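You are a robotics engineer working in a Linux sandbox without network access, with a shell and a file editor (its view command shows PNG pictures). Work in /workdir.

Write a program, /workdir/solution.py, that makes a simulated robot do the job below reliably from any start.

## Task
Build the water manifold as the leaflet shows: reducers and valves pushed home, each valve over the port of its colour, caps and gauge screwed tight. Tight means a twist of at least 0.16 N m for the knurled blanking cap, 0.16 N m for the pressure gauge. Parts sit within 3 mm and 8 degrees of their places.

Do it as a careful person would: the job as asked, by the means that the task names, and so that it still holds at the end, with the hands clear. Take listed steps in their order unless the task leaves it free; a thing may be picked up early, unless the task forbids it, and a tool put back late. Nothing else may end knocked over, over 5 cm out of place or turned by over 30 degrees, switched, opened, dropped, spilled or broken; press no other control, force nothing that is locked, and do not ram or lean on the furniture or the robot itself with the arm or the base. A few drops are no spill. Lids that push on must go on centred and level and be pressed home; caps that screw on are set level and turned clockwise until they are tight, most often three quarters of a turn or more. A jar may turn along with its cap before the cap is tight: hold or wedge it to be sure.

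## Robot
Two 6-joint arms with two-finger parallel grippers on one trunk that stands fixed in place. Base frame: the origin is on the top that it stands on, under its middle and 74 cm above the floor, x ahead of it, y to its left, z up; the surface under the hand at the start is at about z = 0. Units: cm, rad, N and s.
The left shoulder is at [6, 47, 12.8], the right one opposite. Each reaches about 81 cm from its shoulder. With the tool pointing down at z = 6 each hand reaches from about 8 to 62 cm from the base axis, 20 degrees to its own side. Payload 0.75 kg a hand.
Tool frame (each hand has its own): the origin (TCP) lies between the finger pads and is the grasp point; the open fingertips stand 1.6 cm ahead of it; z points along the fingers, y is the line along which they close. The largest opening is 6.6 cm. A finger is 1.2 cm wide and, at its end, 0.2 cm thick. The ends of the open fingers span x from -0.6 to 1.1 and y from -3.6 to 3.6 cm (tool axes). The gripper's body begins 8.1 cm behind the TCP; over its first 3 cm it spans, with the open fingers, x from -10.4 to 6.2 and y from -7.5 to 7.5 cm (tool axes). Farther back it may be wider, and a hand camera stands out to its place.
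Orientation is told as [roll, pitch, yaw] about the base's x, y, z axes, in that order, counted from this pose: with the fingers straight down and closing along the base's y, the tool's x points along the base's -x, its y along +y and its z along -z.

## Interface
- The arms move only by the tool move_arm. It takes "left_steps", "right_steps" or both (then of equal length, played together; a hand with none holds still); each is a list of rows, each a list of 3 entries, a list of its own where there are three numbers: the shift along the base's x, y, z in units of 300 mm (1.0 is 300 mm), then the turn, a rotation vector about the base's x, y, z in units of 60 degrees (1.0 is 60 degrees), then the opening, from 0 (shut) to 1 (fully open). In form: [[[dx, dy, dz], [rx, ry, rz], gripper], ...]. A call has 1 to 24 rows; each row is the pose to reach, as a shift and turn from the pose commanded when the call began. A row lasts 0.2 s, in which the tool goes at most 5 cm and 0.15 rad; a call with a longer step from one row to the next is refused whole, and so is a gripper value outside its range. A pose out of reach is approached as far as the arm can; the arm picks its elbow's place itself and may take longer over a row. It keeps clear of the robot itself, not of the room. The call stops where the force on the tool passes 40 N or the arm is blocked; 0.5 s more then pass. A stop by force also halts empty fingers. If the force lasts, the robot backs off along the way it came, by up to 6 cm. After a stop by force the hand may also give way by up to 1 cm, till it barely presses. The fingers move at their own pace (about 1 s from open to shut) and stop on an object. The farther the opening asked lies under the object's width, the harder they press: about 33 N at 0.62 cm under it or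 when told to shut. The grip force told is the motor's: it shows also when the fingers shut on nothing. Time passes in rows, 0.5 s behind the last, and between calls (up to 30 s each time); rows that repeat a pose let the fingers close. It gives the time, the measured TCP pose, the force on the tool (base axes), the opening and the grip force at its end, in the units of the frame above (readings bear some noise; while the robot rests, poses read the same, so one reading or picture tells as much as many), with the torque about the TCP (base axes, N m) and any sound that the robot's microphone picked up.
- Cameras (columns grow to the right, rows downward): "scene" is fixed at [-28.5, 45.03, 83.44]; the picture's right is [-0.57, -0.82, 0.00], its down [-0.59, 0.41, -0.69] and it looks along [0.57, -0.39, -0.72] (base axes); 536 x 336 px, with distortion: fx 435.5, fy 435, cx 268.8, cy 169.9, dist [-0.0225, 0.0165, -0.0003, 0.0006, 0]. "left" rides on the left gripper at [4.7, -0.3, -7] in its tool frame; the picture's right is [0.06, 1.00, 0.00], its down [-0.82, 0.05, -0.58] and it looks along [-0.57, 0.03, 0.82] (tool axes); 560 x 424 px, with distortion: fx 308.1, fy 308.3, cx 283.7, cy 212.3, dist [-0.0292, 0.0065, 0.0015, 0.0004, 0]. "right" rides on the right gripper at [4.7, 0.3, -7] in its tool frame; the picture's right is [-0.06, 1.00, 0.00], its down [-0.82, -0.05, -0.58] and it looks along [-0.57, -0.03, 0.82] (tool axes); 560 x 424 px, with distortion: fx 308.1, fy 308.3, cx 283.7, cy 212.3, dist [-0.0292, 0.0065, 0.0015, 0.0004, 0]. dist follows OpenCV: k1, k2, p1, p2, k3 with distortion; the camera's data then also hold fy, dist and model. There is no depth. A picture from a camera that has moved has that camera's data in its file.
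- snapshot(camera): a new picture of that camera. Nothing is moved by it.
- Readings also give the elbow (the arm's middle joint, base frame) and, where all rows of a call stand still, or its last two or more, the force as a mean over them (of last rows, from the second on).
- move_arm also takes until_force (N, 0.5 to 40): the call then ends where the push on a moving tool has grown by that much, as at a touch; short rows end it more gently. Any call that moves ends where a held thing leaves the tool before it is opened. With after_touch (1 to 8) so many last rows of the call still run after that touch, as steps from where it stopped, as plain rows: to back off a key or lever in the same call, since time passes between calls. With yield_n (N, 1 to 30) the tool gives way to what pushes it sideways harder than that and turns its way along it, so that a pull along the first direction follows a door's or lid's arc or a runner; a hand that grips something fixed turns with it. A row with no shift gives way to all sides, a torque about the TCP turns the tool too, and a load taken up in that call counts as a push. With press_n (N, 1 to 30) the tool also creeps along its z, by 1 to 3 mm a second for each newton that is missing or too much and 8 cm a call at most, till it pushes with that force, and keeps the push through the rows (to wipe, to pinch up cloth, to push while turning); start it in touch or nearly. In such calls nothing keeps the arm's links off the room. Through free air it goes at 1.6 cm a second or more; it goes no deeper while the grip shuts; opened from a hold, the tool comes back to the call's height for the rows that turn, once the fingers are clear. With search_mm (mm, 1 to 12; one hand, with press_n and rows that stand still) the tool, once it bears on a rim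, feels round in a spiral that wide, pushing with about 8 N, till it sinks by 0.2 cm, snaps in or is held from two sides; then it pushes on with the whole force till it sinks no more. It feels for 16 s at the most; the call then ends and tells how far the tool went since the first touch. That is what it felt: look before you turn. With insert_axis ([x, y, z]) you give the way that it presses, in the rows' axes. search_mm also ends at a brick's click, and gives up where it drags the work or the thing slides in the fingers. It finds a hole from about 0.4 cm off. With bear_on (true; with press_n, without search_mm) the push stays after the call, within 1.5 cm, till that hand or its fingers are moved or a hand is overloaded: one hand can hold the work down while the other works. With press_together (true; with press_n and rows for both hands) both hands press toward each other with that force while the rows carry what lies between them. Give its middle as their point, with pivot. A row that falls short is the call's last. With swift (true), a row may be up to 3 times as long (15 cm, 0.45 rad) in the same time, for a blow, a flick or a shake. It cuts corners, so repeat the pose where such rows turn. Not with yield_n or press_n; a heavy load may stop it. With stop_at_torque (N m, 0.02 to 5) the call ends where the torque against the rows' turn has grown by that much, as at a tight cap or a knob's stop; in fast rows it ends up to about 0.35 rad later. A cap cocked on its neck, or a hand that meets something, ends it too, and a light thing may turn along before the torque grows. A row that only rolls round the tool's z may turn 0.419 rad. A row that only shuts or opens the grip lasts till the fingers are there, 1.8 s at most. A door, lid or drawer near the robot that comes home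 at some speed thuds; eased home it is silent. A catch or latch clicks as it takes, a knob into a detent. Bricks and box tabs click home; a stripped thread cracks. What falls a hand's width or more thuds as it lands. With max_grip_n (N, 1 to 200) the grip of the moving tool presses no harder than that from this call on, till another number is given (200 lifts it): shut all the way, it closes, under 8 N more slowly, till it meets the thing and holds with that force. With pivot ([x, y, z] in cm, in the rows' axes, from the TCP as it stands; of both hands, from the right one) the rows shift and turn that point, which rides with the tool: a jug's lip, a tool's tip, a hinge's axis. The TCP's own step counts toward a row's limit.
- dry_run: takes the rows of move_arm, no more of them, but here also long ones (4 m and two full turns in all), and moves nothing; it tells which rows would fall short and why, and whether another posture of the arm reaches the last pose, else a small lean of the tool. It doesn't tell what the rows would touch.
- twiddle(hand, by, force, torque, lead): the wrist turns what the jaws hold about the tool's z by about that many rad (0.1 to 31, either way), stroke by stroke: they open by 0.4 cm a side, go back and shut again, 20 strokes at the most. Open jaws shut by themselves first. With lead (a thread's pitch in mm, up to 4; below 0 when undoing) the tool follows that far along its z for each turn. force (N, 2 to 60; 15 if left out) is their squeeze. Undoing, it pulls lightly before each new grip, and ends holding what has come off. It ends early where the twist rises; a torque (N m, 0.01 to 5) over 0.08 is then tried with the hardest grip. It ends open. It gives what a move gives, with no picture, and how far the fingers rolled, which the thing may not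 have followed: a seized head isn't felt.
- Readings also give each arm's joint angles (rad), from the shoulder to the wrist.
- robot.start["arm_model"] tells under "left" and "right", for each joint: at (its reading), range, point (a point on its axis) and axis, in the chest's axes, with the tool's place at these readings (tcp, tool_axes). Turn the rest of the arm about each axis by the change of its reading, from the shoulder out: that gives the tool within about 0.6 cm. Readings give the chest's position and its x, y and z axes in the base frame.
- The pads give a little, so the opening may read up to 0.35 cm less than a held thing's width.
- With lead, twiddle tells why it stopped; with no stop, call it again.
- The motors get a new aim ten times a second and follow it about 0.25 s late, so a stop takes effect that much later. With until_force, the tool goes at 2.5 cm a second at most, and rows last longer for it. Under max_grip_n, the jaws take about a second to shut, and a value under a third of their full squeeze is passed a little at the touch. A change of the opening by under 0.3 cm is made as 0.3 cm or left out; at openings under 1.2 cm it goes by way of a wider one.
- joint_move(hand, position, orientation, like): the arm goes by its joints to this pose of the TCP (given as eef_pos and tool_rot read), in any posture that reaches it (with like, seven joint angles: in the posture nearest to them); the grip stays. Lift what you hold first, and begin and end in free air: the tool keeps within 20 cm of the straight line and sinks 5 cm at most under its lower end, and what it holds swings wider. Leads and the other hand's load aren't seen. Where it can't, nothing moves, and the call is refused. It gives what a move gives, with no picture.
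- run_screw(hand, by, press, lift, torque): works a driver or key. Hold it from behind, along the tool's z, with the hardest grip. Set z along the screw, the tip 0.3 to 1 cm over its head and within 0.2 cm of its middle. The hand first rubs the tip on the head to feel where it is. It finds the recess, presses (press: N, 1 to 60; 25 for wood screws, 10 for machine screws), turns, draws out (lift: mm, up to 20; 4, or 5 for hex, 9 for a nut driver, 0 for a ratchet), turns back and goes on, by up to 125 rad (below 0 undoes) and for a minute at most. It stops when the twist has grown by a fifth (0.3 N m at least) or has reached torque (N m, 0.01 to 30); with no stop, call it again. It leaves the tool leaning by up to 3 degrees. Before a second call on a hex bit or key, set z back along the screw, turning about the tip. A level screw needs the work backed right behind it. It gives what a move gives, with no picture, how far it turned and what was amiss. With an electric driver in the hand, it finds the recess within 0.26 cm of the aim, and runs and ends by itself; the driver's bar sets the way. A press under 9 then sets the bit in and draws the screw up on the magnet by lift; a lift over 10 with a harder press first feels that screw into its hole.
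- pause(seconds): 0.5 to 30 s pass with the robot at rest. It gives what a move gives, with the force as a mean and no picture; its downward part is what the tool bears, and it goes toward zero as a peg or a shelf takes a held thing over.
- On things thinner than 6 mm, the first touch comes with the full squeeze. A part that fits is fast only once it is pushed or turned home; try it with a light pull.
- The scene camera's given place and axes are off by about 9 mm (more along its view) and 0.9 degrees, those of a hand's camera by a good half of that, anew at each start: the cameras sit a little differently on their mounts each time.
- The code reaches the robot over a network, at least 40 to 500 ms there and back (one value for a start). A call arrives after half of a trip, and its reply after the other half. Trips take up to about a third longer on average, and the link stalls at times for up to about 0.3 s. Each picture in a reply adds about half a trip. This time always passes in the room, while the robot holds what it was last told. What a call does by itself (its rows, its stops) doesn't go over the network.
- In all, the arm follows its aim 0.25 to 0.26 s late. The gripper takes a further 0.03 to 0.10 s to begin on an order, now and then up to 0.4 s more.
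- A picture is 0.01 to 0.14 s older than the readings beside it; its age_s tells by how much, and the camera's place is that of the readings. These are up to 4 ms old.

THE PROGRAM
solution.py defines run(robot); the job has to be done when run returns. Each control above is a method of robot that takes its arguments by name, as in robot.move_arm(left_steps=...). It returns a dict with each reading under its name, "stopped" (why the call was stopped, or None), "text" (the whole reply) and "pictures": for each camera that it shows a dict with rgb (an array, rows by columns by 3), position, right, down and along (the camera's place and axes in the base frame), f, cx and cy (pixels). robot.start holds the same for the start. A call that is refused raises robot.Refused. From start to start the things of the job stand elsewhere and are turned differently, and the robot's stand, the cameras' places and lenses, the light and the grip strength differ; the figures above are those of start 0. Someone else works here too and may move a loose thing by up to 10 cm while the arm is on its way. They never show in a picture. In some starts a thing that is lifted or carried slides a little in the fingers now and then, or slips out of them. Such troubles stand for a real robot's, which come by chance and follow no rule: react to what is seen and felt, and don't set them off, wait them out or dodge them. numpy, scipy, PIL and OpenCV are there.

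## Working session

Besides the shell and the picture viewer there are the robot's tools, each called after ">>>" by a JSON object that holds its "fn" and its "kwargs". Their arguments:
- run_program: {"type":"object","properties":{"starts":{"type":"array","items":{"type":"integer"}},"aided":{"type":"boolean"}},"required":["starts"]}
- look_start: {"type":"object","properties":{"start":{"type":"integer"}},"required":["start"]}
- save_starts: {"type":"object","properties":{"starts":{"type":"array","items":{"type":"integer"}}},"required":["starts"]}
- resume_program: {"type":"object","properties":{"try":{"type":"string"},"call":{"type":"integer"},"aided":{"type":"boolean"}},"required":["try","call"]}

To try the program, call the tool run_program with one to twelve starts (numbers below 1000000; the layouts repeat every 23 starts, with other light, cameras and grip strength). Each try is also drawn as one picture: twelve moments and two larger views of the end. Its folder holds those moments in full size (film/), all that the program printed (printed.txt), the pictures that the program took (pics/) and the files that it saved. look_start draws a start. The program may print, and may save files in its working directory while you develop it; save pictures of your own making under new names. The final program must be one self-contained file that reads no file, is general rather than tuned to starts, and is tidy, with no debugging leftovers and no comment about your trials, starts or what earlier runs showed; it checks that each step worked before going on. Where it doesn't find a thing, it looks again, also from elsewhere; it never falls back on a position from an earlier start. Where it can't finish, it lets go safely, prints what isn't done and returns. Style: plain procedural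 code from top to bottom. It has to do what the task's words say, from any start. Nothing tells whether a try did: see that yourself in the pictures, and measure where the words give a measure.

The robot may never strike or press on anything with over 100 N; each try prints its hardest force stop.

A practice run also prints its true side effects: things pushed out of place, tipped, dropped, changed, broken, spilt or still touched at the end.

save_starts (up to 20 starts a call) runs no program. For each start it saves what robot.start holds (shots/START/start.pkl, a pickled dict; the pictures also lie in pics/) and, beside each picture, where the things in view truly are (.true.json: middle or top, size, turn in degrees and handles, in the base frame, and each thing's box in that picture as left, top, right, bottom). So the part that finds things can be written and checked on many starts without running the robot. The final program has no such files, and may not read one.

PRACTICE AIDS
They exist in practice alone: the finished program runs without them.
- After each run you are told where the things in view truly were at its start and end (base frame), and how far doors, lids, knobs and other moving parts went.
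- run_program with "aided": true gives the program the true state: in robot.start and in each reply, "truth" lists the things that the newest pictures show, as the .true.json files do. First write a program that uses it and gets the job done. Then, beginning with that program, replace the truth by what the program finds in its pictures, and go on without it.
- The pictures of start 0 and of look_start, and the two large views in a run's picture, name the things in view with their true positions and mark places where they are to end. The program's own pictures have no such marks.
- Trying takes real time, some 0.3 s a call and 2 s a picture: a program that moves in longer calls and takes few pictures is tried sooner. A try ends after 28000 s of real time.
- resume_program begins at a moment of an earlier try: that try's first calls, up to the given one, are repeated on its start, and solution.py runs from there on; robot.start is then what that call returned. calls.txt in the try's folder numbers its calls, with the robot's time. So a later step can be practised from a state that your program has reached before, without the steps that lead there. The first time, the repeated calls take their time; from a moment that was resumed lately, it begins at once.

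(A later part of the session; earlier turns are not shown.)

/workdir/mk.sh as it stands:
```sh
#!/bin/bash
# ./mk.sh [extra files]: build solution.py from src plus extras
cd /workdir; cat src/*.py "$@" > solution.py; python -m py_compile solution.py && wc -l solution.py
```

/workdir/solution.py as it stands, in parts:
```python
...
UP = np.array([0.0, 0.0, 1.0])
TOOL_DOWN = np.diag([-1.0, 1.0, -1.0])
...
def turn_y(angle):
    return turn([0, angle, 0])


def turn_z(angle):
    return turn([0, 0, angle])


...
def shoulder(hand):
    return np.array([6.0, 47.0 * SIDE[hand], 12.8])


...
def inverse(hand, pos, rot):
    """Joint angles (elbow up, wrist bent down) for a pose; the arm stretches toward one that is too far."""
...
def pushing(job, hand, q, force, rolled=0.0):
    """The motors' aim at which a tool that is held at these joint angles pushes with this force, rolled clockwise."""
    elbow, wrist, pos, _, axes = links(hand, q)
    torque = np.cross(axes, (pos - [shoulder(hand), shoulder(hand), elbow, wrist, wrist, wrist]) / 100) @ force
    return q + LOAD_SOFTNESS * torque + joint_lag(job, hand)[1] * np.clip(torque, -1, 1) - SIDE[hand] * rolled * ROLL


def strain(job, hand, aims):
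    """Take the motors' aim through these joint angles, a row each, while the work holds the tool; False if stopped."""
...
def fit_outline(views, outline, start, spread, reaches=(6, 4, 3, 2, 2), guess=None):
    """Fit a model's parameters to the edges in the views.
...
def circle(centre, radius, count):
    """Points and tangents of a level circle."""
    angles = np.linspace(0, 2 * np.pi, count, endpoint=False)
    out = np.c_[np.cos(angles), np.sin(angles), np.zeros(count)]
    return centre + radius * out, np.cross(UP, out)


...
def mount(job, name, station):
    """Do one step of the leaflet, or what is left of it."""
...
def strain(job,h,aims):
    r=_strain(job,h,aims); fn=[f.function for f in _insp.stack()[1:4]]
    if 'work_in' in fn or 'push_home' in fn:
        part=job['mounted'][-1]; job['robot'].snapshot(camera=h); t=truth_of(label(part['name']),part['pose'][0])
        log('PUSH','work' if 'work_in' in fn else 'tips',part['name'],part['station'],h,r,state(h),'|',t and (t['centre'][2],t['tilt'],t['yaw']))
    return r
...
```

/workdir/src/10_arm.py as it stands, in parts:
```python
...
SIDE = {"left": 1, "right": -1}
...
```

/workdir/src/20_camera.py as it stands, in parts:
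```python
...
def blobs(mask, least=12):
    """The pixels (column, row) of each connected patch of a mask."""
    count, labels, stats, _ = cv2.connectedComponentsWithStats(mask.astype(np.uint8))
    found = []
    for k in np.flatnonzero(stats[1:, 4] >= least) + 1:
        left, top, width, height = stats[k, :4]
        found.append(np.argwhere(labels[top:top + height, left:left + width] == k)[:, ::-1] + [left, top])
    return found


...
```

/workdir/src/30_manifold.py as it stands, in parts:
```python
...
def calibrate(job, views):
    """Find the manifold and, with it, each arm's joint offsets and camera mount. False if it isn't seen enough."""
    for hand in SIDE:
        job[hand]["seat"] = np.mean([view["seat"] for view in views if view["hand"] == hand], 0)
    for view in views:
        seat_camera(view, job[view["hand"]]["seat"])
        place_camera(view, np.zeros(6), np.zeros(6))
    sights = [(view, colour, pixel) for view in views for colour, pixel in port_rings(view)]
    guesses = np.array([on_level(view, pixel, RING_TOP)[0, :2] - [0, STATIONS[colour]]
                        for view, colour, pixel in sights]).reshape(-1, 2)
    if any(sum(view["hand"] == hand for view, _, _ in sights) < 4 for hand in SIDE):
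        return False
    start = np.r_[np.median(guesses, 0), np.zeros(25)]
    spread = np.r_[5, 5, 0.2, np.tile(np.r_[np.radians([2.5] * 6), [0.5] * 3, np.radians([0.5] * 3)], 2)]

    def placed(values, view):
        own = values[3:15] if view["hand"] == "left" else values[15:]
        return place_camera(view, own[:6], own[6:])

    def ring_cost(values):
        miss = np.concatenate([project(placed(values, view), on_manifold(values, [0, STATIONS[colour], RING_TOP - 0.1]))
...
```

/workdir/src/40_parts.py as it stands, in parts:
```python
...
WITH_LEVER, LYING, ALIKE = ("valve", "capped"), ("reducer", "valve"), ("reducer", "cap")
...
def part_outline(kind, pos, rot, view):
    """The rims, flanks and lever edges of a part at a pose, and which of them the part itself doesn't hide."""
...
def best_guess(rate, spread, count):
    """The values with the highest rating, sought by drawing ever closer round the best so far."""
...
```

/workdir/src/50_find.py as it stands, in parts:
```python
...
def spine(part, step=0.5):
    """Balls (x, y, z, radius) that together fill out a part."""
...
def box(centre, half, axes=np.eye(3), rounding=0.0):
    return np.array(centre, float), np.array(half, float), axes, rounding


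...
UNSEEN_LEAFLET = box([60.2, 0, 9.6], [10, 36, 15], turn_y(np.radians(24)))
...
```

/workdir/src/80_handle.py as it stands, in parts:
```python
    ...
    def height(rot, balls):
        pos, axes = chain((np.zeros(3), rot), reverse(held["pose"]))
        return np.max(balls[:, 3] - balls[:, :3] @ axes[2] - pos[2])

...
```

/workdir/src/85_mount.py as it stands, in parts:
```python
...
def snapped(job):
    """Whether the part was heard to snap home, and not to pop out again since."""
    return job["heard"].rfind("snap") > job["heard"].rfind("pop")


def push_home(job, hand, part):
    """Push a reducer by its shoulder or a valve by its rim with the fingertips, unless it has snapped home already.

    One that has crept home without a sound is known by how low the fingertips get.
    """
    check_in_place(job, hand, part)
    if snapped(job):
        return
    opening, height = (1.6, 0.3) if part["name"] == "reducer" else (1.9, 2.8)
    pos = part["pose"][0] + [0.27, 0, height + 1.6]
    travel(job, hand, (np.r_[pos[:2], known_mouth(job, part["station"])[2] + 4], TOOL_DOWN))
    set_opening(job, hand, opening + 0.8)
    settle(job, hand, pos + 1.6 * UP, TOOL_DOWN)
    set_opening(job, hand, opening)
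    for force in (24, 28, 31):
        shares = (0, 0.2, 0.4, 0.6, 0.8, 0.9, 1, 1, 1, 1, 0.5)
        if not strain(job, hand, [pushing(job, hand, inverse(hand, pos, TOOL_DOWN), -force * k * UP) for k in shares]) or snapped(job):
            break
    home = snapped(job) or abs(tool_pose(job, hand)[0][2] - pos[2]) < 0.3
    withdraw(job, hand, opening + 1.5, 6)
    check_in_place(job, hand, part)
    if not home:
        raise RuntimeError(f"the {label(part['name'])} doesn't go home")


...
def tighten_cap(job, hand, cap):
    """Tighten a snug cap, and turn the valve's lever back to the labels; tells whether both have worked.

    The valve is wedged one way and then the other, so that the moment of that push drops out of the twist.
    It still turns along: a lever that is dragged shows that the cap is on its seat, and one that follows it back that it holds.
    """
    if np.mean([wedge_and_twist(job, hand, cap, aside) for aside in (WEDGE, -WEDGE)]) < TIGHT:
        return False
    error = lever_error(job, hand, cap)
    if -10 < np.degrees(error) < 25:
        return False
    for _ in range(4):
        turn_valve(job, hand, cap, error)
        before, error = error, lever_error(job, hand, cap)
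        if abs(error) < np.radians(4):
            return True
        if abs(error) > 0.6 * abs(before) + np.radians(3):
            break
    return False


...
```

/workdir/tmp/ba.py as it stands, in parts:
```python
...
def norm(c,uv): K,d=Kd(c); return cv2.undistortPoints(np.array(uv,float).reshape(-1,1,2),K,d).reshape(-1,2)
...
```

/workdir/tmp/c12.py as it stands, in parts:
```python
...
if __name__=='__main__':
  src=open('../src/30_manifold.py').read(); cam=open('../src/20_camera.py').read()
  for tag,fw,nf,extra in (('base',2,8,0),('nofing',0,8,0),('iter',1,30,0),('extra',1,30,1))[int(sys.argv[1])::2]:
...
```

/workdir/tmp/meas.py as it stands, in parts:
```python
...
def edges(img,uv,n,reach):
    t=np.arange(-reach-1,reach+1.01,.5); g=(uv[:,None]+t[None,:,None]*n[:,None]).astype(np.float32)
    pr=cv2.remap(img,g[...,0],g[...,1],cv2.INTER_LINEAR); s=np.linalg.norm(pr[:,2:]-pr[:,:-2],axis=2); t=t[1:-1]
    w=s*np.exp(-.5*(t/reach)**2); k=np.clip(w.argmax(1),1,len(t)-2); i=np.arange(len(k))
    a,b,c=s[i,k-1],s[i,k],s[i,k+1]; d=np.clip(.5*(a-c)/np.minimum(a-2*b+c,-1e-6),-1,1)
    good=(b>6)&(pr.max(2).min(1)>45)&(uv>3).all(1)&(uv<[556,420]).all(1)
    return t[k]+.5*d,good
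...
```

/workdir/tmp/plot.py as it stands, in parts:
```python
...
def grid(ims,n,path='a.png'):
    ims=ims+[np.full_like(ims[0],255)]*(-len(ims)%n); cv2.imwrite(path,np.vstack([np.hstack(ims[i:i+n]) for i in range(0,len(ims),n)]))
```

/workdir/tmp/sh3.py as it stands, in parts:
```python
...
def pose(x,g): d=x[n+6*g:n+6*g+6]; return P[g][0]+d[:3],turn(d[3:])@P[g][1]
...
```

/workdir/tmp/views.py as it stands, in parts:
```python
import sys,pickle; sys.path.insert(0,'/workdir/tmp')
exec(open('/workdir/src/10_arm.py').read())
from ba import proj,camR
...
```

```bash
cd /workdir && cat src/50_find.py src/60_clear.py
```

```text
# ---------------------------------------------------------------- finding things

BENCH = (-8.0, 68.0, -60.0, 60.0)


def level_grid(area, cell, height):
    xs, ys = np.arange(area[0], area[1], cell), np.arange(area[2], area[3], cell)
    return np.stack(np.broadcast_arrays(xs[:, None], ys[None], float(height)), -1)


def crosses_box(points, eye, low, high):
    """Whether the line from each point to the eye passes through a box."""
    step = eye - points + 1e-9
    near, far = (low - points) / step, (high - points) / step
    return np.maximum(np.minimum(near, far).max(-1), 0) < np.minimum(np.maximum(near, far).min(-1), 1)


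def top_view(job, views, grid):
    """For each colour, the share of the views that show it at each point of a level grid; NaN where none sees it."""
    names = ("blue", "green", "red", "copper", "gold", "white", "wood")
    total, weight = np.zeros(grid.shape[:2] + (len(names),), np.float32), np.zeros(grid.shape[:2], np.float32)
    centre, axes = np.r_[job["manifold"][:2], 0], turn_z(job["manifold"][2])
    bulk = np.array([2.9, 19, 16.8] if job["mounted"] else [2.2, 19, 7.6])
    for view in views:
        pixels = project(view, grid)
        cells = in_picture(view, pixels)
        points, (columns, rows) = grid[cells], np.rint(pixels[cells]).astype(int).T
        hidden = crosses_box((points - centre) @ axes, (view["eye"] - centre) @ axes, -bulk * [1, 1, 0], bulk)
        sight = view["eye"] - points
        worth = (~hidden & (view["fingers"][rows, columns] == 0)) * sight[:, 2] ** 3 / np.sum(sight**2, 1) ** 2.5
        total[cells] += worth[:, None] * np.stack([view["masks"][name][rows, columns] for name in names], 1)
        weight[cells] += worth * np.where(view["masks"]["dark"][rows, columns], 0.3, 1)
    return {name: total[..., k] / np.where(weight > 0, weight, np.nan) for k, name in enumerate(names)}


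def stencils(kind, heading, cell):
    """A resting part seen from above: the cells of its colour, of its white neck, and around it."""
    reach = int(5.0 / cell)
    x, y = np.mgrid[-reach:reach + 1, -reach:reach + 1] * cell
    along, across = x * np.cos(heading) + y * np.sin(heading), abs(y * np.cos(heading) - x * np.sin(heading))
    if kind in ("cap", "gauge"):
        out = np.hypot(x, y) - (1.6 if kind == "cap" else 2.2)
    else:
        out = np.min([np.maximum(abs(along - (low + high) / 2) - (high - low) / 2, across - radius)
                      for low, high, radius in SHAPES[kind]], 0)
    neck = (kind == "valve") & (along > 1.6)
    return [(mask / max(mask.sum(), 1)).astype(np.float32)
            for mask in ((out < 0) & ~neck, (out < 0) & neck, (out > 0) & (out < 0.7))]


def best_matches(maps, name, cell, count):
    """The places and headings where a part's stencil fits the top view best, as (score, row, column, heading)."""
    kind = kind_of(name)
    own, white = np.nan_to_num(maps[PAINT[name]], nan=0.3), np.nan_to_num(maps["white"], nan=0.3)
    headings = np.radians(np.arange(0, 360, 7.5)) if kind in ("reducer", "valve") else [0.0]
    shapes = [stencils(kind, heading, cell) for heading in headings]
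    found, reach = [], len(shapes[0][0]) // 2
    for pixels in blobs(np.nan_to_num(maps[PAINT[name]]) > 0.5, int(1.5 / cell**2)):
        (left, top), (right, bottom) = np.maximum(pixels.min(0) - reach, 0), pixels.max(0) + reach + 1
        window = np.s_[top:bottom, left:right]
        scores = np.array([cv2.filter2D(own[window], -1, body - neck - around) if kind != "valve" else
                           cv2.filter2D(own[window], -1, 0.8 * body - 0.2 * neck - 0.6 * around)
                           + cv2.filter2D(white[window], -1, 0.45 * neck - 0.4 * around) - 0.2
                           for body, neck, around in shapes])
        for _ in range(count):
            k, i, j = np.unravel_index(scores.argmax(), scores.shape)
            found.append((scores[k, i, j], top + i, left + j, headings[k]))
            scores[:, max(i - reach // 3, 0):i + reach // 3 + 1, max(j - reach // 3, 0):j + reach // 3 + 1] = -1
    return sorted(found, reverse=True)


def spine(part, step=0.5):
    """Balls (x, y, z, radius) that together fill out a part."""
    pos, rot = part["pose"]
    kind = kind_of(part["name"])
    if kind in ("cap", "gauge"):
        low, high, radius = SHAPES[kind][0][0], SHAPES[kind][-1][1], TOP_WIDTH[kind] / 2
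        half = (high - low) / 2
        balls = [[*point, 1.15 * half] for point in circle([0, 0, low + half], radius - half, 12)[0]]
    else:
        balls = [[0, 0, z, radius + 0.05] for low, high, radius in SHAPES[kind]
                 for z in np.arange(low + 0.5 * radius, high - 0.5 * radius + step / 2, step)]
    if kind == "valve":
        balls += [[2.3, y, z, 0.45] for y in (-0.35, 0.35) for z in (-1, -0.35, 0.35, 1)]
    balls = np.array(balls)
    return np.c_[balls[:, :3] @ rot.T + pos, balls[:, 3]]


def gap_between(balls, others):
    return np.min(np.linalg.norm(balls[:, None, :3] - others[:, :3], axis=2) - balls[:, 3:] - others[:, 3])


def find_parts(job, views, area=BENCH, cell=0.2):
    """The loose parts that the views show in an area of the bench, the best matches first.

    A match that a close look has refuted before gives way to any other in its place.
    """
    grid = level_grid(area, cell, 1.25)
    low, high = top_view(job, views, grid), top_view(job, views, grid + 1.95 * UP)
    on_board = (grid - on_manifold(job["manifold"], [0, 0, 0])) @ turn_z(job["manifold"][2])
    low["white"][(abs(on_board[..., 0] + 3.8) < 1.1) & (abs(on_board[..., 1]) < 20)] = 0  # a label is no valve's neck
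    matches = [(score + 0.15 * (name in COLOURS), name, grid[i, j], heading) for name in PAINT
               for score, i, j, heading in best_matches(high if name == "gauge" else low, name, cell,
                                                        2 if name in ("reducer", "cap") else 1) if score > 0.45]

    def share(colour, points):
        values = sample(low[colour], (points[:, 1::-1] - grid[0, 0, 1::-1]) / cell)
        return np.mean(values[np.isfinite(values)]) if np.isfinite(values).any() else 0.0

    def rank(match):
        return 0.3 * any(name == match[1] and np.linalg.norm(place - match[2]) < 2 for name, place in job["refuted"]) - match[0]

    parts = []
    for score, name, place, heading in sorted(matches, key=rank):
        part = max((dict(name=name, score=score, pose=resting_pose(kind_of(name), place, heading, side))
                    for side in (1, -1)), key=lambda option: share(PAINT[name], spine(option)[-8:]))
        on_bench = share("wood", circle(place, 4.2, 36)[0]) > 0.4 and box_gap(job["scenery"], np.r_[place, 0][None]) > 0
        if on_bench and all(gap_between(spine(part), spine(other)) > -0.7 for other in parts):
            parts.append(part)
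    return parts


def box(centre, half, axes=np.eye(3), rounding=0.0):
    return np.array(centre, float), np.array(half, float), axes, rounding


def box_gap(boxes, balls):
    """The least distance from any of the balls to any of the boxes."""
    centres, halves, axes, roundings = (np.array(column) for column in zip(*boxes))
    out = abs((balls[None, :, :3] - centres[:, None]) @ axes) - halves[:, None]
    distance = np.linalg.norm(np.maximum(out, 0), axis=2) + np.minimum(out.max(2), 0)
    return np.min(distance - roundings[:, None] - balls[:, 3])


STAND = [box([0, 0, -10], [200, 200, 10.1]), box([0, 0, 0], [0, 0, 90], rounding=2.6), box([0, 0, 2], [0, 0, 3], rounding=4.6),
         *(box(shoulder(hand) * [1, 1, 0] - 2.5 * UP, [7, 7, 0], rounding=4.0) for hand in SIDE),
         *(box(shoulder(hand) * [1, 1, 0], [0, 0, 13], rounding=6.5) for hand in SIDE)]
UNSEEN_LEAFLET = box([60.2, 0, 9.6], [10, 36, 15], turn_y(np.radians(24)))


def find_scenery(job, views, cell=0.4):
    """Boxes round the bench, the robot's stand, the leaflet and the carton."""
    boxes = list(STAND)
    grid = level_grid((36, 72, -58, 58), cell, 0)
    maps = [top_view(job, [view], grid) for view in views]
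    covered = ~np.any([m["wood"] > 0.5 for m in maps], 0) & np.any([np.isfinite(m["wood"]) for m in maps], 0)
    white, green = (np.any([m[colour] > 0.5 for m in maps], 0) & covered for colour in ("white", "green"))
    offsets = level_grid((-10, 10.1, -24, 24.1), cell, 0)
    fronts = []
    for yaw in np.radians(np.arange(-24, 25, 2)):
        depth, across, _ = np.moveaxis(offsets @ turn_z(yaw), -1, 0)
        strip = np.sign(depth) * (abs(depth) < 2.5) * (abs(across) < 21)
        scores = cv2.filter2D(white.astype(np.float32), -1, strip / np.sum(strip > 0), borderType=cv2.BORDER_CONSTANT)
        fronts.append((scores.max(), yaw, scores.argmax()))
    score, yaw, index = max(fronts)
    face = turn_z(yaw) @ turn_y(np.radians(24))
    boxes.append(box(grid.reshape(-1, 3)[index] + face @ [10, 0, 15], [10.4, 21.7, 15], face) if score > 0.3 else UNSEEN_LEAFLET)
    for pixels in blobs(cv2.dilate(green.astype(np.uint8), np.ones((3, 3))), 60):
        points = grid[pixels[:, 1], pixels[:, 0]]
        low, high = points.min(0), points.max(0) + [5, 0, 11]
        if np.ptp(points, axis=0).max() > 9:
            boxes.append(box((low + high) / 2, (high - low) / 2))
    return boxes


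# ---------------------------------------------------------------- keeping clear

SEATED = dict(gauge=6.6, reducer=8.7, valve=13.2, cap=15.6)  # height of each part's middle when it is home
STEPS = [("gauge", "stud")] + [(name or colour, colour) for name in ("reducer", None, "cap") for colour in COLOURS]


@functools.lru_cache(maxsize=None)
def hand_balls(opening):
    """Balls that cover a gripper, in its tool frame; they are the more generous the farther from the fingertips."""
    balls = []
    for back in (0.15, 0.45, 0.85, 1.4, 2.1, 3.0, 4.2, 5.7, 7.5):
        radius = min(0.125 + 0.25 * back, 1.5)
        xs = np.linspace(-0.3 - 0.17 * back + 0.7 * radius, 0.85 + 0.24 * back - 0.7 * radius, 4 if back < 1 else 2)
        balls += [[x, side * (opening / 2 + radius), 1.6 - back, radius + 0.05 * back] for side in (1, -1) for x in xs]
    balls += [[x, y, -9.2, 2.0] for x in (-1.5, 1.5) for y in np.linspace(-6, 6, 6)]
    balls += [[4.7, 0, -8, 2.0], [-4.5, 0, -11, 2.6], [-8.3, 1, -10.5, 3.0], [-8.3, -1, -10.5, 3.0]]
    return np.array(balls + [[0, 0, z, 4.0] for z in (-12.5, -15, -17.5, -20)])


def arm_balls(hand, q, opening, held=None, whole=False):
    elbow, wrist, pos, rot, _ = links(hand, q)
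    local = hand_balls(round(opening, 1))
    if held:
        local = np.r_[local, spine(held)]
    arm = np.r_[np.linspace(wrist, elbow, 8), np.linspace(elbow, shoulder(hand), 8 * whole)]
    return np.r_[np.c_[local[:, :3] @ rot.T + pos, local[:, 3]], np.c_[arm, np.full(len(arm), 3.6)]]


def present_balls(job, hand, q, whole=False):
    held = job[hand]["holds"]
    return arm_balls(hand, q, job["reply"][hand + "_grip_width"] if held else job[hand]["opening"], held, whole)


def seated_part(job, name, station):
    """A part where it is to end; a valve's lever points to the labels."""
    pos = on_manifold(job["manifold"], [0, STATIONS[station], SEATED[kind_of(name)]])
    return dict(name=name, station=station, pose=(pos, turn_z(job["manifold"][2] + np.pi)))


def surroundings(job, without=None, more=()):
    """The boxes and balls on the bench, leaving out one loose part or counting in parts yet to be mounted."""
    boxes = list(job["scenery"])
    if job["manifold"] is not None:
        for y, half in ((0, [5, 20, 1.2]), (0, [1.9, 18.8, 4.8]), (0, [2.7, 12, 3]), (3.5, [1.7, 12.2, 7.4]), (-14, [0.8, 0.8, 6.3])):
            boxes.append(box(on_manifold(job["manifold"], [0, y, 0]), half, turn_z(job["manifold"][2])))
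    parts = [part for part in job["parts"] + job["mounted"] + list(more) if part is not without]
    return boxes, np.concatenate([spine(part) for part in parts] + [[[0, 0, -99, 0]]])


def with_arm(world, balls):
    return world[0], np.r_[world[1], balls]


def clearance(world, balls):
    return min(box_gap(world[0], balls), gap_between(balls, world[1]))


def travel(job, hand, pose):
    """Move the tool to a pose along a way that keeps clear of all that is known."""
    start, goal = joints(job, hand), joints_for(hand, *pose)
    if goal is None:
        raise RuntimeError(f"the {hand} arm doesn't reach {np.round(pose[0])}")
    other = OTHER[hand]
    world = with_arm(surroundings(job), present_balls(job, other, joints(job, other), whole=True))
    ends = [(forward(hand, q)[0], clearance(world, present_balls(job, hand, q)) - 0.4) for q in (start, goal)]

    def clear(q):
        pos = forward(hand, q)[0]
        margin = min([2.2] + [gap + 0.12 * np.linalg.norm(pos - end) for end, gap in ends])
        return clearance(world, present_balls(job, hand, q)) > margin

    lift, draws = -SHOULDER, np.random.default_rng(0)
    ways = [[]] + [way for up in (0.12, 0.24, 0.4) for way in (
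        [(start + goal) / 2 + up * lift], [start + up * lift], [goal + up * lift], [start + up * lift, goal + up * lift])]
    for scatter in np.linspace(0.3, 1.5, 150):
        ways.append([end + 0.25 * lift + scatter * draws.normal(0, [0.2, 0.15, 0.2, 0.2, 0.2, 0.1]) for end in (start, goal)])
    for way in ways:
        stops = [start] + [np.clip(q, JOINT_LOW, JOINT_HIGH) for q in way] + [goal]
        if all(clear(q) for a, b in zip(stops, stops[1:]) for q in steps_between(hand, a, b, 2.0)):
            return follow(job, hand, stops[1:])
    raise RuntimeError(f"the {hand} arm has no clear way to {np.round(pose[0])}")


def park(job, hand):
    home = np.array([22.0, 38.0 * SIDE[hand], 27.0])
    if np.linalg.norm(tool_pose(job, hand)[0] - home) > 4:
        travel(job, hand, (home, TOOL_DOWN))
```

```bash
cd /workdir && cat src/70_plan.py
```

```text
# ---------------------------------------------------------------- choosing grasps and places

HOVER = 9.0


def grip_points(part, to_move):
    """Ways to pinch a resting part: (cost, point, closing direction, width, depths, most side lean, only to drag).

    A grip that is only to move the part needn't suit the hand-over or the screwing.
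    """
    kind, (pos, rot) = kind_of(part["name"]), part["pose"]
    if kind not in LYING:
        height, width, depths = (1.1, 3.2, (0.65, 0.35)) if kind == "cap" else (2.2, 5.0, (0.8,))
        return [(0, np.r_[pos[:2], height], turn_z(yaw)[:, 1], width, depths, 0, False)
                for yaw in np.radians(np.arange(0, 360, 15))]
    along = rot[:, 2]
    across = np.cross(along, UP)
    if kind == "reducer":
        spots = [(0, pos - 1.5 * along, across, 2.2, (0.75, 0.45), 20, False), (1, pos - 2.6 * along, across, 2.2, (0.75, 0.45), 20, False)]
        extra = [(2, pos - 0.6 * along, across, 2.2, (0.45,), 20, False), (3, pos + 1.3 * along, across, 1.5, (0.6, 0.35), 20, False),
                 (30, pos - 1.5 * along, across, 2.2, (-0.4,), 0, True)]
        extra += [(32, pos - 1.5 * along, turn_z(skew) @ across, 4.4, (0.6,), 0, True) for skew in (0.8, -0.8)]
    else:
        middle = pos + 0.65 * rot[:, 0]
        spots = [(0, middle - 0.3 * along, across, 4.1, (0.85, 0.65), 10, False)]
        extra = [(3, pos, along, 5.6, (0.9, 0.5), 0, False), (30, middle, across, 4.1, (-0.3,), 0, True)]
    spots += extra if to_move else []
    return [(cost + flip, point, sign * closing, *rest) for cost, point, closing, *rest in spots for sign, flip in ((1, 0), (-1, 4))]


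def likeness(pose, other):
    """From 1 for the same pose down to 0 for one that is far off."""
    return np.exp(-np.sum(((pose[0] - other[0]) / 3) ** 2) - np.sum((turn_vector(pose[1] @ other[1].T) / 0.4) ** 2))


def best_grasp(job, hand, part, to_move, world):
    """The best grasp of a resting part that the arm reaches and that touches nothing else, or None.

    Grasps like those that have just gone wrong count as worse.
    """
    lying = kind_of(part["name"]) in LYING
    if np.linalg.norm(part["pose"][0] - shoulder(hand)) > 76:
        return None
    world = world[0], world[1][np.r_[np.linalg.norm(world[1][:-1, :3] - part["pose"][0], axis=1) < 24, True]]
    attitudes = [(cost + (pitch / 14) ** 2 + (lean / 10) ** 2, pitch, lean, *grip, drag)
                 for cost, *grip, most, drag in grip_points(part, to_move)
                 for pitch in (0, 14, -14, 28, -28, 42, -42, 45, -45, 49, -49)[:11 if to_move else 7 if lying else 1]
                 for lean in range(-most, most + 1, 10)]
    best, now = None, joints(job, hand)
    for cost, pitch, lean, point, closing, width, depths, drag in sorted(attitudes, key=lambda option: option[0]):
        if best and cost > best["cost"]:
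            break
        rot = frame(-UP, np.cross(closing, -UP)) @ turn_x(np.radians(lean)) @ turn_y(np.radians(pitch))
        if lying and not to_move and rot[:, 2] @ part["pose"][1][:, 2] < -0.1:
            continue  # the hand would lean over the end that the other hand is to take
        for depth, (spare, aside) in itertools.product(depths, ((1.6, 0), (1.0, 0), (1.4, 0.4), (1.4, -0.4))):
            opening = min(width + spare, FULL_OPENING)
            pose = point + rot @ [-0.3 * lying, aside, depth - 1.6], rot
            way = [joints_for(hand, *backed(pose, back)) for back in (HOVER, 0, 1.2, 3, 6)]
            if any(q is None for q in way):
                break
            gap = np.inf if (opening - width) / 2 - abs(aside) > 0.29 else 0.0
            for q in way:
                gap = min(gap, clearance(world, arm_balls(hand, q, opening))) if gap > 0.1 else gap
            total = (cost + 2 * (1.6 - spare) + 3 * abs(aside) + 3 * (depths[0] - depth) + 25 * max(0.6 - gap, 0) ** 2
                     + 0.1 * np.linalg.norm(way[0] - now) + 3 * max(0.7 - way[0][2], 0) + 25 * max(1 - room_to_foot(hand, *pose), 0)
                     + sum(7 * likeness(pose, missed) for missed in job[hand]["missed"]))
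            if gap > 0.1 and (best is None or total < best["cost"]):
                best = dict(cost=total, pose=pose, opening=opening, width=width, drag=drag,
                            in_hand=chain(reverse((pose[0] - aside * rot[:, 1], rot)), part["pose"]))
    return best


def within_reach(hand, pose, pivot):
    """A tool pose, leant about a point toward the shoulder as little as is needed for the arm to reach it."""
    hinge = np.cross(unit((pivot - shoulder(hand)) * [1, 1, 0]), UP)
    leant = [chain((pivot, turn(lean * hinge)), (pose[0] - pivot, pose[1])) for lean in np.radians(np.arange(0, 31, 3))]
    return next((option for option in leant if joints_for(hand, option[0] + 0.7 * UP, option[1]) is not None), pose)


def reaches(job, hand, name, station):
    """Whether an arm can set a part onto a station with its tool upright."""
    pos = seated_part(job, name, station)["pose"][0] + (7.5 if kind_of(name) in LYING else 5.5) * UP
    return joints_for(hand, pos, TOOL_DOWN) is not None


def pickers(job, name, station):
    """The hands that may pick a part for a station: what lies has to go through a hand-over."""
    return [OTHER[hand] if kind_of(name) in LYING else hand for hand in SIDE if reaches(job, hand, name, station)]


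def free_place(job, hand, part, in_hand, opening, takers, world):
    """Where a hand can put a part down so that one of the takers, if any, can pick it for use: its pose, or None."""
    ground = world[0][1:], world[1]
    spots = []
    for spot in level_grid((4, 54, -34, 34.1), 2.0, part["pose"][0][2]).reshape(-1, 3):
        far = max(np.linalg.norm(spot - shoulder(hand)), min(np.linalg.norm(spot - shoulder(taker)) for taker in takers or [hand]))
        if far < 72 and room_to_foot(hand, spot, TOOL_DOWN) > 2:
            room = min(clearance(ground, np.array([[*spot, 0]])), clearance(ground, np.array([[*spot[:2], 13, 4]])) + 1)
            spots.append((max(far - 56, 0) + 0.03 * far + 0.15 * max(14 - spot[0], 0) - min(room, 8), spot))
    for _, spot in sorted(spots, key=lambda option: option[0])[:60]:
        options = []
        for yaw in np.radians(np.arange(0, 360, 30)):
            placed = dict(part, pose=(spot, turn_z(yaw) @ part["pose"][1]))
            way = [joints_for(hand, *backed(chain(placed["pose"], reverse(in_hand)), back)) for back in (0, 3, HOVER)]
            if any(q is None for q in way) or clearance(ground, spine(placed)) < 1.5:
                continue
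            if min(clearance(ground, arm_balls(hand, q, opening)) for q in way) > 0.8:
                if not takers:
                    return placed["pose"]
                grasps = [best_grasp(job, taker, placed, False, world) for taker in takers]
                options += [(grasp["cost"], placed["pose"]) for grasp in grasps if grasp and grasp["cost"] < 9]
                if options and kind_of(part["name"]) not in LYING:
                    break
        if options:
            return min(options, key=lambda option: option[0])[1]
    return None


def taker_pose(name, part_pose, side=1):
    """The pose of a hand that holds a reducer or valve by its upper end, with its camera on the part's +x side."""
    kind = kind_of(name)
    return chain(part_pose, (np.array([-0.15 * side, 0, 2.5 if kind == "reducer" else 2.7]), np.diag([side, -side, -1.0])))


def plan_hand_over(job, giver):
    """Where the giver is to hold its part out, and on which side of it the taker's camera is to be."""
    taker, held, world = OTHER[giver], job[giver]["holds"], surroundings(job)
    plans = []
    for x, z, azimuth, tilt in itertools.product((30, 25, 35), (24, 28), (-25, -45, 0), (45, 35, 55)):
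        toward = turn_z(np.radians(azimuth) * SIDE[giver]) @ [0, -SIDE[giver], 0]
        axis = toward * np.sin(np.radians(tilt)) + UP * np.cos(np.radians(tilt))
        own = frame(held["pose"][1][:, 2], np.array([0, 0, 1.0]))
        rot = frame(axis, toward) @ own.T
        pose = np.array([x, 0, z]) - rot @ held["pose"][0], rot
        giving = [joints_for(giver, *backed(pose, back)) for back in (0, 7)]
        for side in (1,) if held["name"] in COLOURS else (1, -1):
            grip = taker_pose(held["name"], chain(pose, held["pose"]), side)
            taking = [joints_for(taker, *backed(grip, back)) for back in (0, 8)]
            if any(q is None for q in giving + taking):
                continue
            gives, takes = present_balls(job, giver, giving[0]), arm_balls(taker, taking[0], 4.6)
            room = min(clearance(world, gives), clearance(world, takes), 4.0)
            apart = gap_between(arm_balls(giver, giving[0], job["reply"][giver + "_grip_width"]), takes)
            slack = min(np.min(np.r_[q - JOINT_LOW, JOINT_HIGH - q]) for q in giving + taking)
            if room > 1.5 and apart > -0.5:
                plans.append((room + 6 * min(slack, 0.35) - abs(tilt - 45) / 30 - abs(x - 30) / 20 - z / 40, pose, side))
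    if not plans:
        raise RuntimeError("no place for the hand-over")
    return max(plans, key=lambda plan: plan[0])[1:]
```

```bash
cd /workdir && python - <<'E'
p='src/30_manifold.py'; s=open(p).read()
s=s.replace('''"""Find the manifold and, with it, each arm's joint offsets and camera mount. False if it isn't seen enough."""''','''"""Find the manifold and, with it, each arm's joint offsets and camera mount; returns how sure that is, from 0 to 1."""''')
s=s.replace('''for hand in SIDE):
        return False
    start = np.r_[np.median''','''for hand in SIDE):
        return 0.0
    start = np.r_[np.median''')
open(p,'w').write(s)
p='src/85_mount.py'; s=open(p).read()
s=s.replace('''    It still turns along: a lever that is dragged shows that the cap is on its seat, and one that follows it back that it holds.
''','''    It still turns along: a lever that is dragged shows that the cap is on its seat,
    and one that follows it back that the cap holds.
''')
open(p,'w').write(s)
p='src/10_arm.py'; s=open(p).read()
if not s.startswith('"""'):
    s='''"""Build the water manifold: the gauge, then the reducers, the valves and the caps, as the leaflet shows.

The hand cameras find the manifold and the parts; the manifold also serves to calibrate the arms.
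Reducers and valves lie on the bench, so one hand picks them and the other takes them end on.
Lengths are in cm, angles in rad, forces in N; a pose is (position, axes). All state is in the dict `job`.
"""
'''+s
open(p,'w').write(s)
E
./mk.sh; python - <<'E'
import ast,re,collections
s=open('/workdir/solution.py').read(); t=ast.parse(s)
names=collections.Counter(n.id for n in ast.walk(t) if isinstance(n,ast.Name) and isinstance(n.ctx,ast.Load))
for n in t.body:
    if isinstance(n,ast.FunctionDef) and not names[n.name]: print('unused fn',n.name)
    if isinstance(n,ast.Assign):
        for x in ast.walk(n.targets[0]):
            if isinstance(x,ast.Name) and not names[x.id]: print('unused const',x.id)
for f in ast.walk(t):
    if isinstance(f,ast.FunctionDef):
        loads={n.id for n in ast.walk(f) if isinstance(n,ast.Name) and isinstance(n.ctx,ast.Load)}
        for a in f.args.args:
            if a.arg not in loads: print('unused arg',f.name,a.arg)
        for n in ast.walk(f):
            if isinstance(n,ast.Name) and isinstance(n.ctx,ast.Store) and n.id not in loads and n.id!='_': print('unused var',f.name,n.id)
print('longest',sorted((len(l) for l in s.split('\n')),reverse=True)[:12], sum(len(l)>130 for l in s.split('\n')))
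print(re.findall(r'truth|open\(|pickle|start \d|debug',s))
E
```

```text
1855 solution.py
unused fn run
unused var blobs count
longest [140, 135, 134, 134, 133, 132, 132, 131, 131, 129, 128, 128] 9
[]
```

```bash
cd /workdir && sed -i 's/    count, labels, stats, _ = cv2.connectedComponentsWithStats/    _, labels, stats, _ = cv2.connectedComponentsWithStats/' src/20_camera.py && awk 'length>125 {print FILENAME":"FNR": "$0}' src/*.py
```

```text
src/40_parts.py:63:     """A function that tells, for a pose, by how many pixels the part's colours prevail in its silhouette, and of how many."""
src/40_parts.py:67:     solids = [(np.r_[circle([0, 0, low], radius, 14)[0], circle([0, 0, high], radius, 14)[0]], 2 if k and kind in WITH_LEVER else 1)
src/50_find.py:113:         return 0.3 * any(name == match[1] and np.linalg.norm(place - match[2]) < 2 for name, place in job["refuted"]) - match[0]
src/50_find.py:137: STAND = [box([0, 0, -10], [200, 200, 10.1]), box([0, 0, 0], [0, 0, 90], rounding=2.6), box([0, 0, 2], [0, 0, 3], rounding=4.6),
src/50_find.py:159:     boxes.append(box(grid.reshape(-1, 3)[index] + face @ [10, 0, 15], [10.4, 21.7, 15], face) if score > 0.3 else UNSEEN_LEAFLET)
src/60_clear.py:46:         for y, half in ((0, [5, 20, 1.2]), (0, [1.9, 18.8, 4.8]), (0, [2.7, 12, 3]), (3.5, [1.7, 12.2, 7.4]), (-14, [0.8, 0.8, 6.3])):
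src/60_clear.py:78:         ways.append([end + 0.25 * lift + scatter * draws.normal(0, [0.2, 0.15, 0.2, 0.2, 0.2, 0.1]) for end in (start, goal)])
src/70_plan.py:21:         spots = [(0, pos - 1.5 * along, across, 2.2, (0.75, 0.45), 20, False), (1, pos - 2.6 * along, across, 2.2, (0.75, 0.45), 20, False)]
src/70_plan.py:22:         extra = [(2, pos - 0.6 * along, across, 2.2, (0.45,), 20, False), (3, pos + 1.3 * along, across, 1.5, (0.6, 0.35), 20, False),
src/70_plan.py:30:     return [(cost + flip, point, sign * closing, *rest) for cost, point, closing, *rest in spots for sign, flip in ((1, 0), (-1, 4))]
src/70_plan.py:68:                      + 0.1 * np.linalg.norm(way[0] - now) + 3 * max(0.7 - way[0][2], 0) + 25 * max(1 - room_to_foot(hand, *pose), 0)
src/70_plan.py:99:         far = max(np.linalg.norm(spot - shoulder(hand)), min(np.linalg.norm(spot - shoulder(taker)) for taker in takers or [hand]))
src/75_survey.py:13:     poses = [(np.add((x, y, z), shift) * [1.0, side, 1], turn_z(np.radians(side * yaw)) @ turn_y(np.radians(lean)) @ TOOL_DOWN)
src/80_handle.py:123:     return min(((max(height(rot, np.r_[gripper, spine(held)]), rest) * UP, rot) for rot in rots), key=lambda pose: pose[0][2])
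src/85_mount.py:165:         if not strain(job, hand, [pushing(job, hand, inverse(hand, pos, TOOL_DOWN), -force * k * UP) for k in shares]) or snapped(job):
src/85_mount.py:248:         pixels, ahead, inside = (project(view, points @ turn_z(yaw).T + pos) for points in (rim, rim + 0.01 * tangents, face))
src/85_mount.py:263:         shift, share, _ = fit_outline([view], lambda values, view: part_outline("cap", pos + values, np.eye(3), view), np.zeros(3),
src/85_mount.py:274:     rows = [np.linspace(a, b, int(np.max(abs(np.subtract(b, a)) / [6, 4, 0.07])) + 2)[1:] for a, b in zip(stages, stages[1:])]
src/85_mount.py:275:     strain(job, hand, [pushing(job, hand, q, aside * across - down * UP, angle) for down, aside, angle in np.concatenate(rows)])
```

```bash
cd /workdir && cp solution.py tmp/before_wrap.py && python - <<'E'
def rep(p,*pairs):
    p='src/'+p; s=open(p).read()
    for a,b in pairs:
        assert s.count(a)==1,(p,a); s=s.replace(a,b)
    open(p,'w').write(s)
rep('40_parts.py',
 ('''"""A function that tells, for a pose, by how many pixels the part's colours prevail in its silhouette, and of how many."""''',
  '''"""A function that tells, for a pose, by how many pixels of how many a part's colours prevail in its silhouette."""'''),
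 ('''circle([0, 0, high], radius, 14)[0]], 2 if k and kind in WITH_LEVER else 1)
              for k''','''circle([0, 0, high], radius, 14)[0]],
               2 if k and kind in WITH_LEVER else 1) for k'''))
rep('50_find.py',
 ('''        return 0.3 * any(name == match[1] and np.linalg.norm(place - match[2]) < 2 for name, place in job["refuted"]) - match[0]''',
  '''        refuted = any(name == match[1] and np.linalg.norm(place - match[2]) < 2 for name, place in job["refuted"])
        return 0.3 * refuted - match[0]'''),
 ('''STAND = [box([0, 0, -10], [200, 200, 10.1]), box([0, 0, 0], [0, 0, 90], rounding=2.6), box(''','''STAND = [box([0, 0, -10], [200, 200, 10.1]),
         box([0, 0, 0], [0, 0, 90], rounding=2.6), box('''),
 ('''    boxes.append(box(grid.reshape(-1, 3)[index] + face @ [10, 0, 15], [10.4, 21.7, 15], face) if score > 0.3 else UNSEEN_LEAFLET)''',
  '''    leaflet = box(grid.reshape(-1, 3)[index] + face @ [10, 0, 15], [10.4, 21.7, 15], face)
    boxes.append(leaflet if score > 0.3 else UNSEEN_LEAFLET)'''))
rep('60_clear.py',
 ('''(0, [2.7, 12, 3]), (3.5,''','''(0, [2.7, 12, 3]),
                        (3.5,'''),
 ('''0.2, 0.2, 0.1]) for end in (start, goal)])''','''0.2, 0.2, 0.1])
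                     for end in (start, goal)])'''))
rep('70_plan.py',
 ('''(0.75, 0.45), 20, False), (1, pos''','''(0.75, 0.45), 20, False),
                 (1, pos'''),
 ('''(0.45,), 20, False), (3, pos''','''(0.45,), 20, False),
                 (3, pos'''),
 ('''*rest) for cost, point, closing, *rest in spots for sign''','''*rest)
            for cost, point, closing, *rest in spots for sign'''),
 ('''3 * max(0.7 - way[0][2], 0) + 25 * max(1''','''3 * max(0.7 - way[0][2], 0)
                     + 25 * max(1'''),
 ('''far = max(np.linalg.norm(spot - shoulder(hand)), min(''','''far = max(np.linalg.norm(spot - shoulder(hand)),
                  min('''))
rep('75_survey.py',
 ('''[1.0, side, 1], turn_z(np.radians(side * yaw)) @ turn_y(np.radians(lean)) @ TOOL_DOWN)
             for x''','''[1.0, side, 1],
              turn_z(np.radians(side * yaw)) @ turn_y(np.radians(lean)) @ TOOL_DOWN) for x'''))
rep('80_handle.py',
 ('''    return min(((max(height(rot, np.r_[gripper, spine(held)]), rest) * UP, rot) for rot in rots), key=lambda pose: pose[0][2])''',
  '''    poses = [(max(height(rot, np.r_[gripper, spine(held)]), rest) * UP, rot) for rot in rots]
    return min(poses, key=lambda pose: pose[0][2])'''))
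rep('85_mount.py',
 ('''    for force in (24, 28, 31):
        shares = (0, 0.2, 0.4, 0.6, 0.8, 0.9, 1, 1, 1, 1, 0.5)
        if not strain(job, hand, [pushing(job, hand, inverse(hand, pos, TOOL_DOWN), -force * k * UP) for k in shares]) or snapped(job):''',
  '''    q, shares = inverse(hand, pos, TOOL_DOWN), (0, 0.2, 0.4, 0.6, 0.8, 0.9, 1, 1, 1, 1, 0.5)
    for force in (24, 28, 31):
        if not strain(job, hand, [pushing(job, hand, q, -force * share * UP) for share in shares]) or snapped(job):'''),
 ('''turn_z(yaw).T + pos) for points in (rim''','''turn_z(yaw).T + pos)
                                 for points in (rim'''),
 ('''        shift, share, _ = fit_outline([view], lambda values, view: part_outline("cap", pos + values, np.eye(3), view), np.zeros(3),
                                      spread, (3, 2, 2), best_guess(lambda tries: edges(tries, 0 * tries), spread, 600))''',
  '''        guess = best_guess(lambda tries: edges(tries, 0 * tries), spread, 600)
        shift, share, _ = fit_outline([view], lambda values, view: part_outline("cap", pos + values, np.eye(3), view),
                                      np.zeros(3), spread, (3, 2, 2), guess)'''),
 ('''    rows = [np.linspace(a, b, int(np.max(abs(np.subtract(b, a)) / [6, 4, 0.07])) + 2)[1:] for a, b in zip(stages, stages[1:])]
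    strain(job, hand, [pushing(job, hand, q, aside * across - down * UP, angle) for down, aside, angle in np.concatenate(rows)])''',
  '''    rows = np.concatenate([np.linspace(a, b, int(np.max(abs(np.subtract(b, a)) / [6, 4, 0.07])) + 2)[1:]
                           for a, b in zip(stages, stages[1:])])
    strain(job, hand, [pushing(job, hand, q, aside * across - down * UP, angle) for down, aside, angle in rows])'''))
E
./mk.sh; awk 'length>125' solution.py | wc -l; python - <<'E'
import ast,difflib
a,b=[ast.unparse(ast.parse(open(p).read())).split('\n') for p in('/workdir/tmp/before_wrap.py','/workdir/solution.py')]
print('\n'.join(l[:170] for l in difflib.unified_diff(a,b,n=0,lineterm='') if not l.startswith('@@')))
E
cp solution.py tmp/final_v1.py
```

```text
1869 solution.py
0
--- 
+++ 
-    count, labels, stats, _ = cv2.connectedComponentsWithStats(mask.astype(np.uint8))
+    _, labels, stats, _ = cv2.connectedComponentsWithStats(mask.astype(np.uint8))
-    """A function that tells, for a pose, by how many pixels the part's colours prevail in its silhouette, and of how many."""
+    """A function that tells, for a pose, by how many pixels of how many a part's colours prevail in its silhouette."""
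-        return 0.3 * any((name == match[1] and np.linalg.norm(place - match[2]) < 2 for name, place in job['refuted'])) - match[0]
+        refuted = any((name == match[1] and np.linalg.norm(place - match[2]) < 2 for name, place in job['refuted']))
+        return 0.3 * refuted - match[0]
-    boxes.append(box(grid.reshape(-1, 3)[index] + face @ [10, 0, 15], [10.4, 21.7, 15], face) if score > 0.3 else UNSEEN_LEAFLET)
+    leaflet = box(grid.reshape(-1, 3)[index] + face @ [10, 0, 15], [10.4, 21.7, 15], face)
+    boxes.append(leaflet if score > 0.3 else UNSEEN_LEAFLET)
-    return min(((max(height(rot, np.r_[gripper, spine(held)]), rest) * UP, rot) for rot in rots), key=lambda pose: pose[0][2])
+    poses = [(max(height(rot, np.r_[gripper, spine(held)]), rest) * UP, rot) for rot in rots]
+    return min(poses, key=lambda pose: pose[0][2])
+    q, shares = (inverse(hand, pos, TOOL_DOWN), (0, 0.2, 0.4, 0.6, 0.8, 0.9, 1, 1, 1, 1, 0.5))
-        shares = (0, 0.2, 0.4, 0.6, 0.8, 0.9, 1, 1, 1, 1, 0.5)
-        if not strain(job, hand, [pushing(job, hand, inverse(hand, pos, TOOL_DOWN), -force * k * UP) for k in shares]) or snapped(job):
+        if not strain(job, hand, [pushing(job, hand, q, -force * share * UP) for share in shares]) or snapped(job):
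-        shift, share, _ = fit_outline([view], lambda values, view: part_outline('cap', pos + values, np.eye(3), view), np.zeros(3), spread, (3, 2, 2), best_guess(lambda 
+        guess = best_guess(lambda tries: edges(tries, 0 * tries), spread, 600)
+        shift, share, _ = fit_outline([view], lambda values, view: part_outline('cap', pos + values, np.eye(3), view), np.zeros(3), spread, (3, 2, 2), guess)
-    rows = [np.linspace(a, b, int(np.max(abs(np.subtract(b, a)) / [6, 4, 0.07])) + 2)[1:] for a, b in zip(stages, stages[1:])]
-    strain(job, hand, [pushing(job, hand, q, aside * across - down * UP, angle) for down, aside, angle in np.concatenate(rows)])
+    rows = np.concatenate([np.linspace(a, b, int(np.max(abs(np.subtract(b, a)) / [6, 4, 0.07])) + 2)[1:] for a, b in zip(stages, stages[1:])])
+    strain(job, hand, [pushing(job, hand, q, aside * across - down * UP, angle) for down, aside, angle in rows])
```

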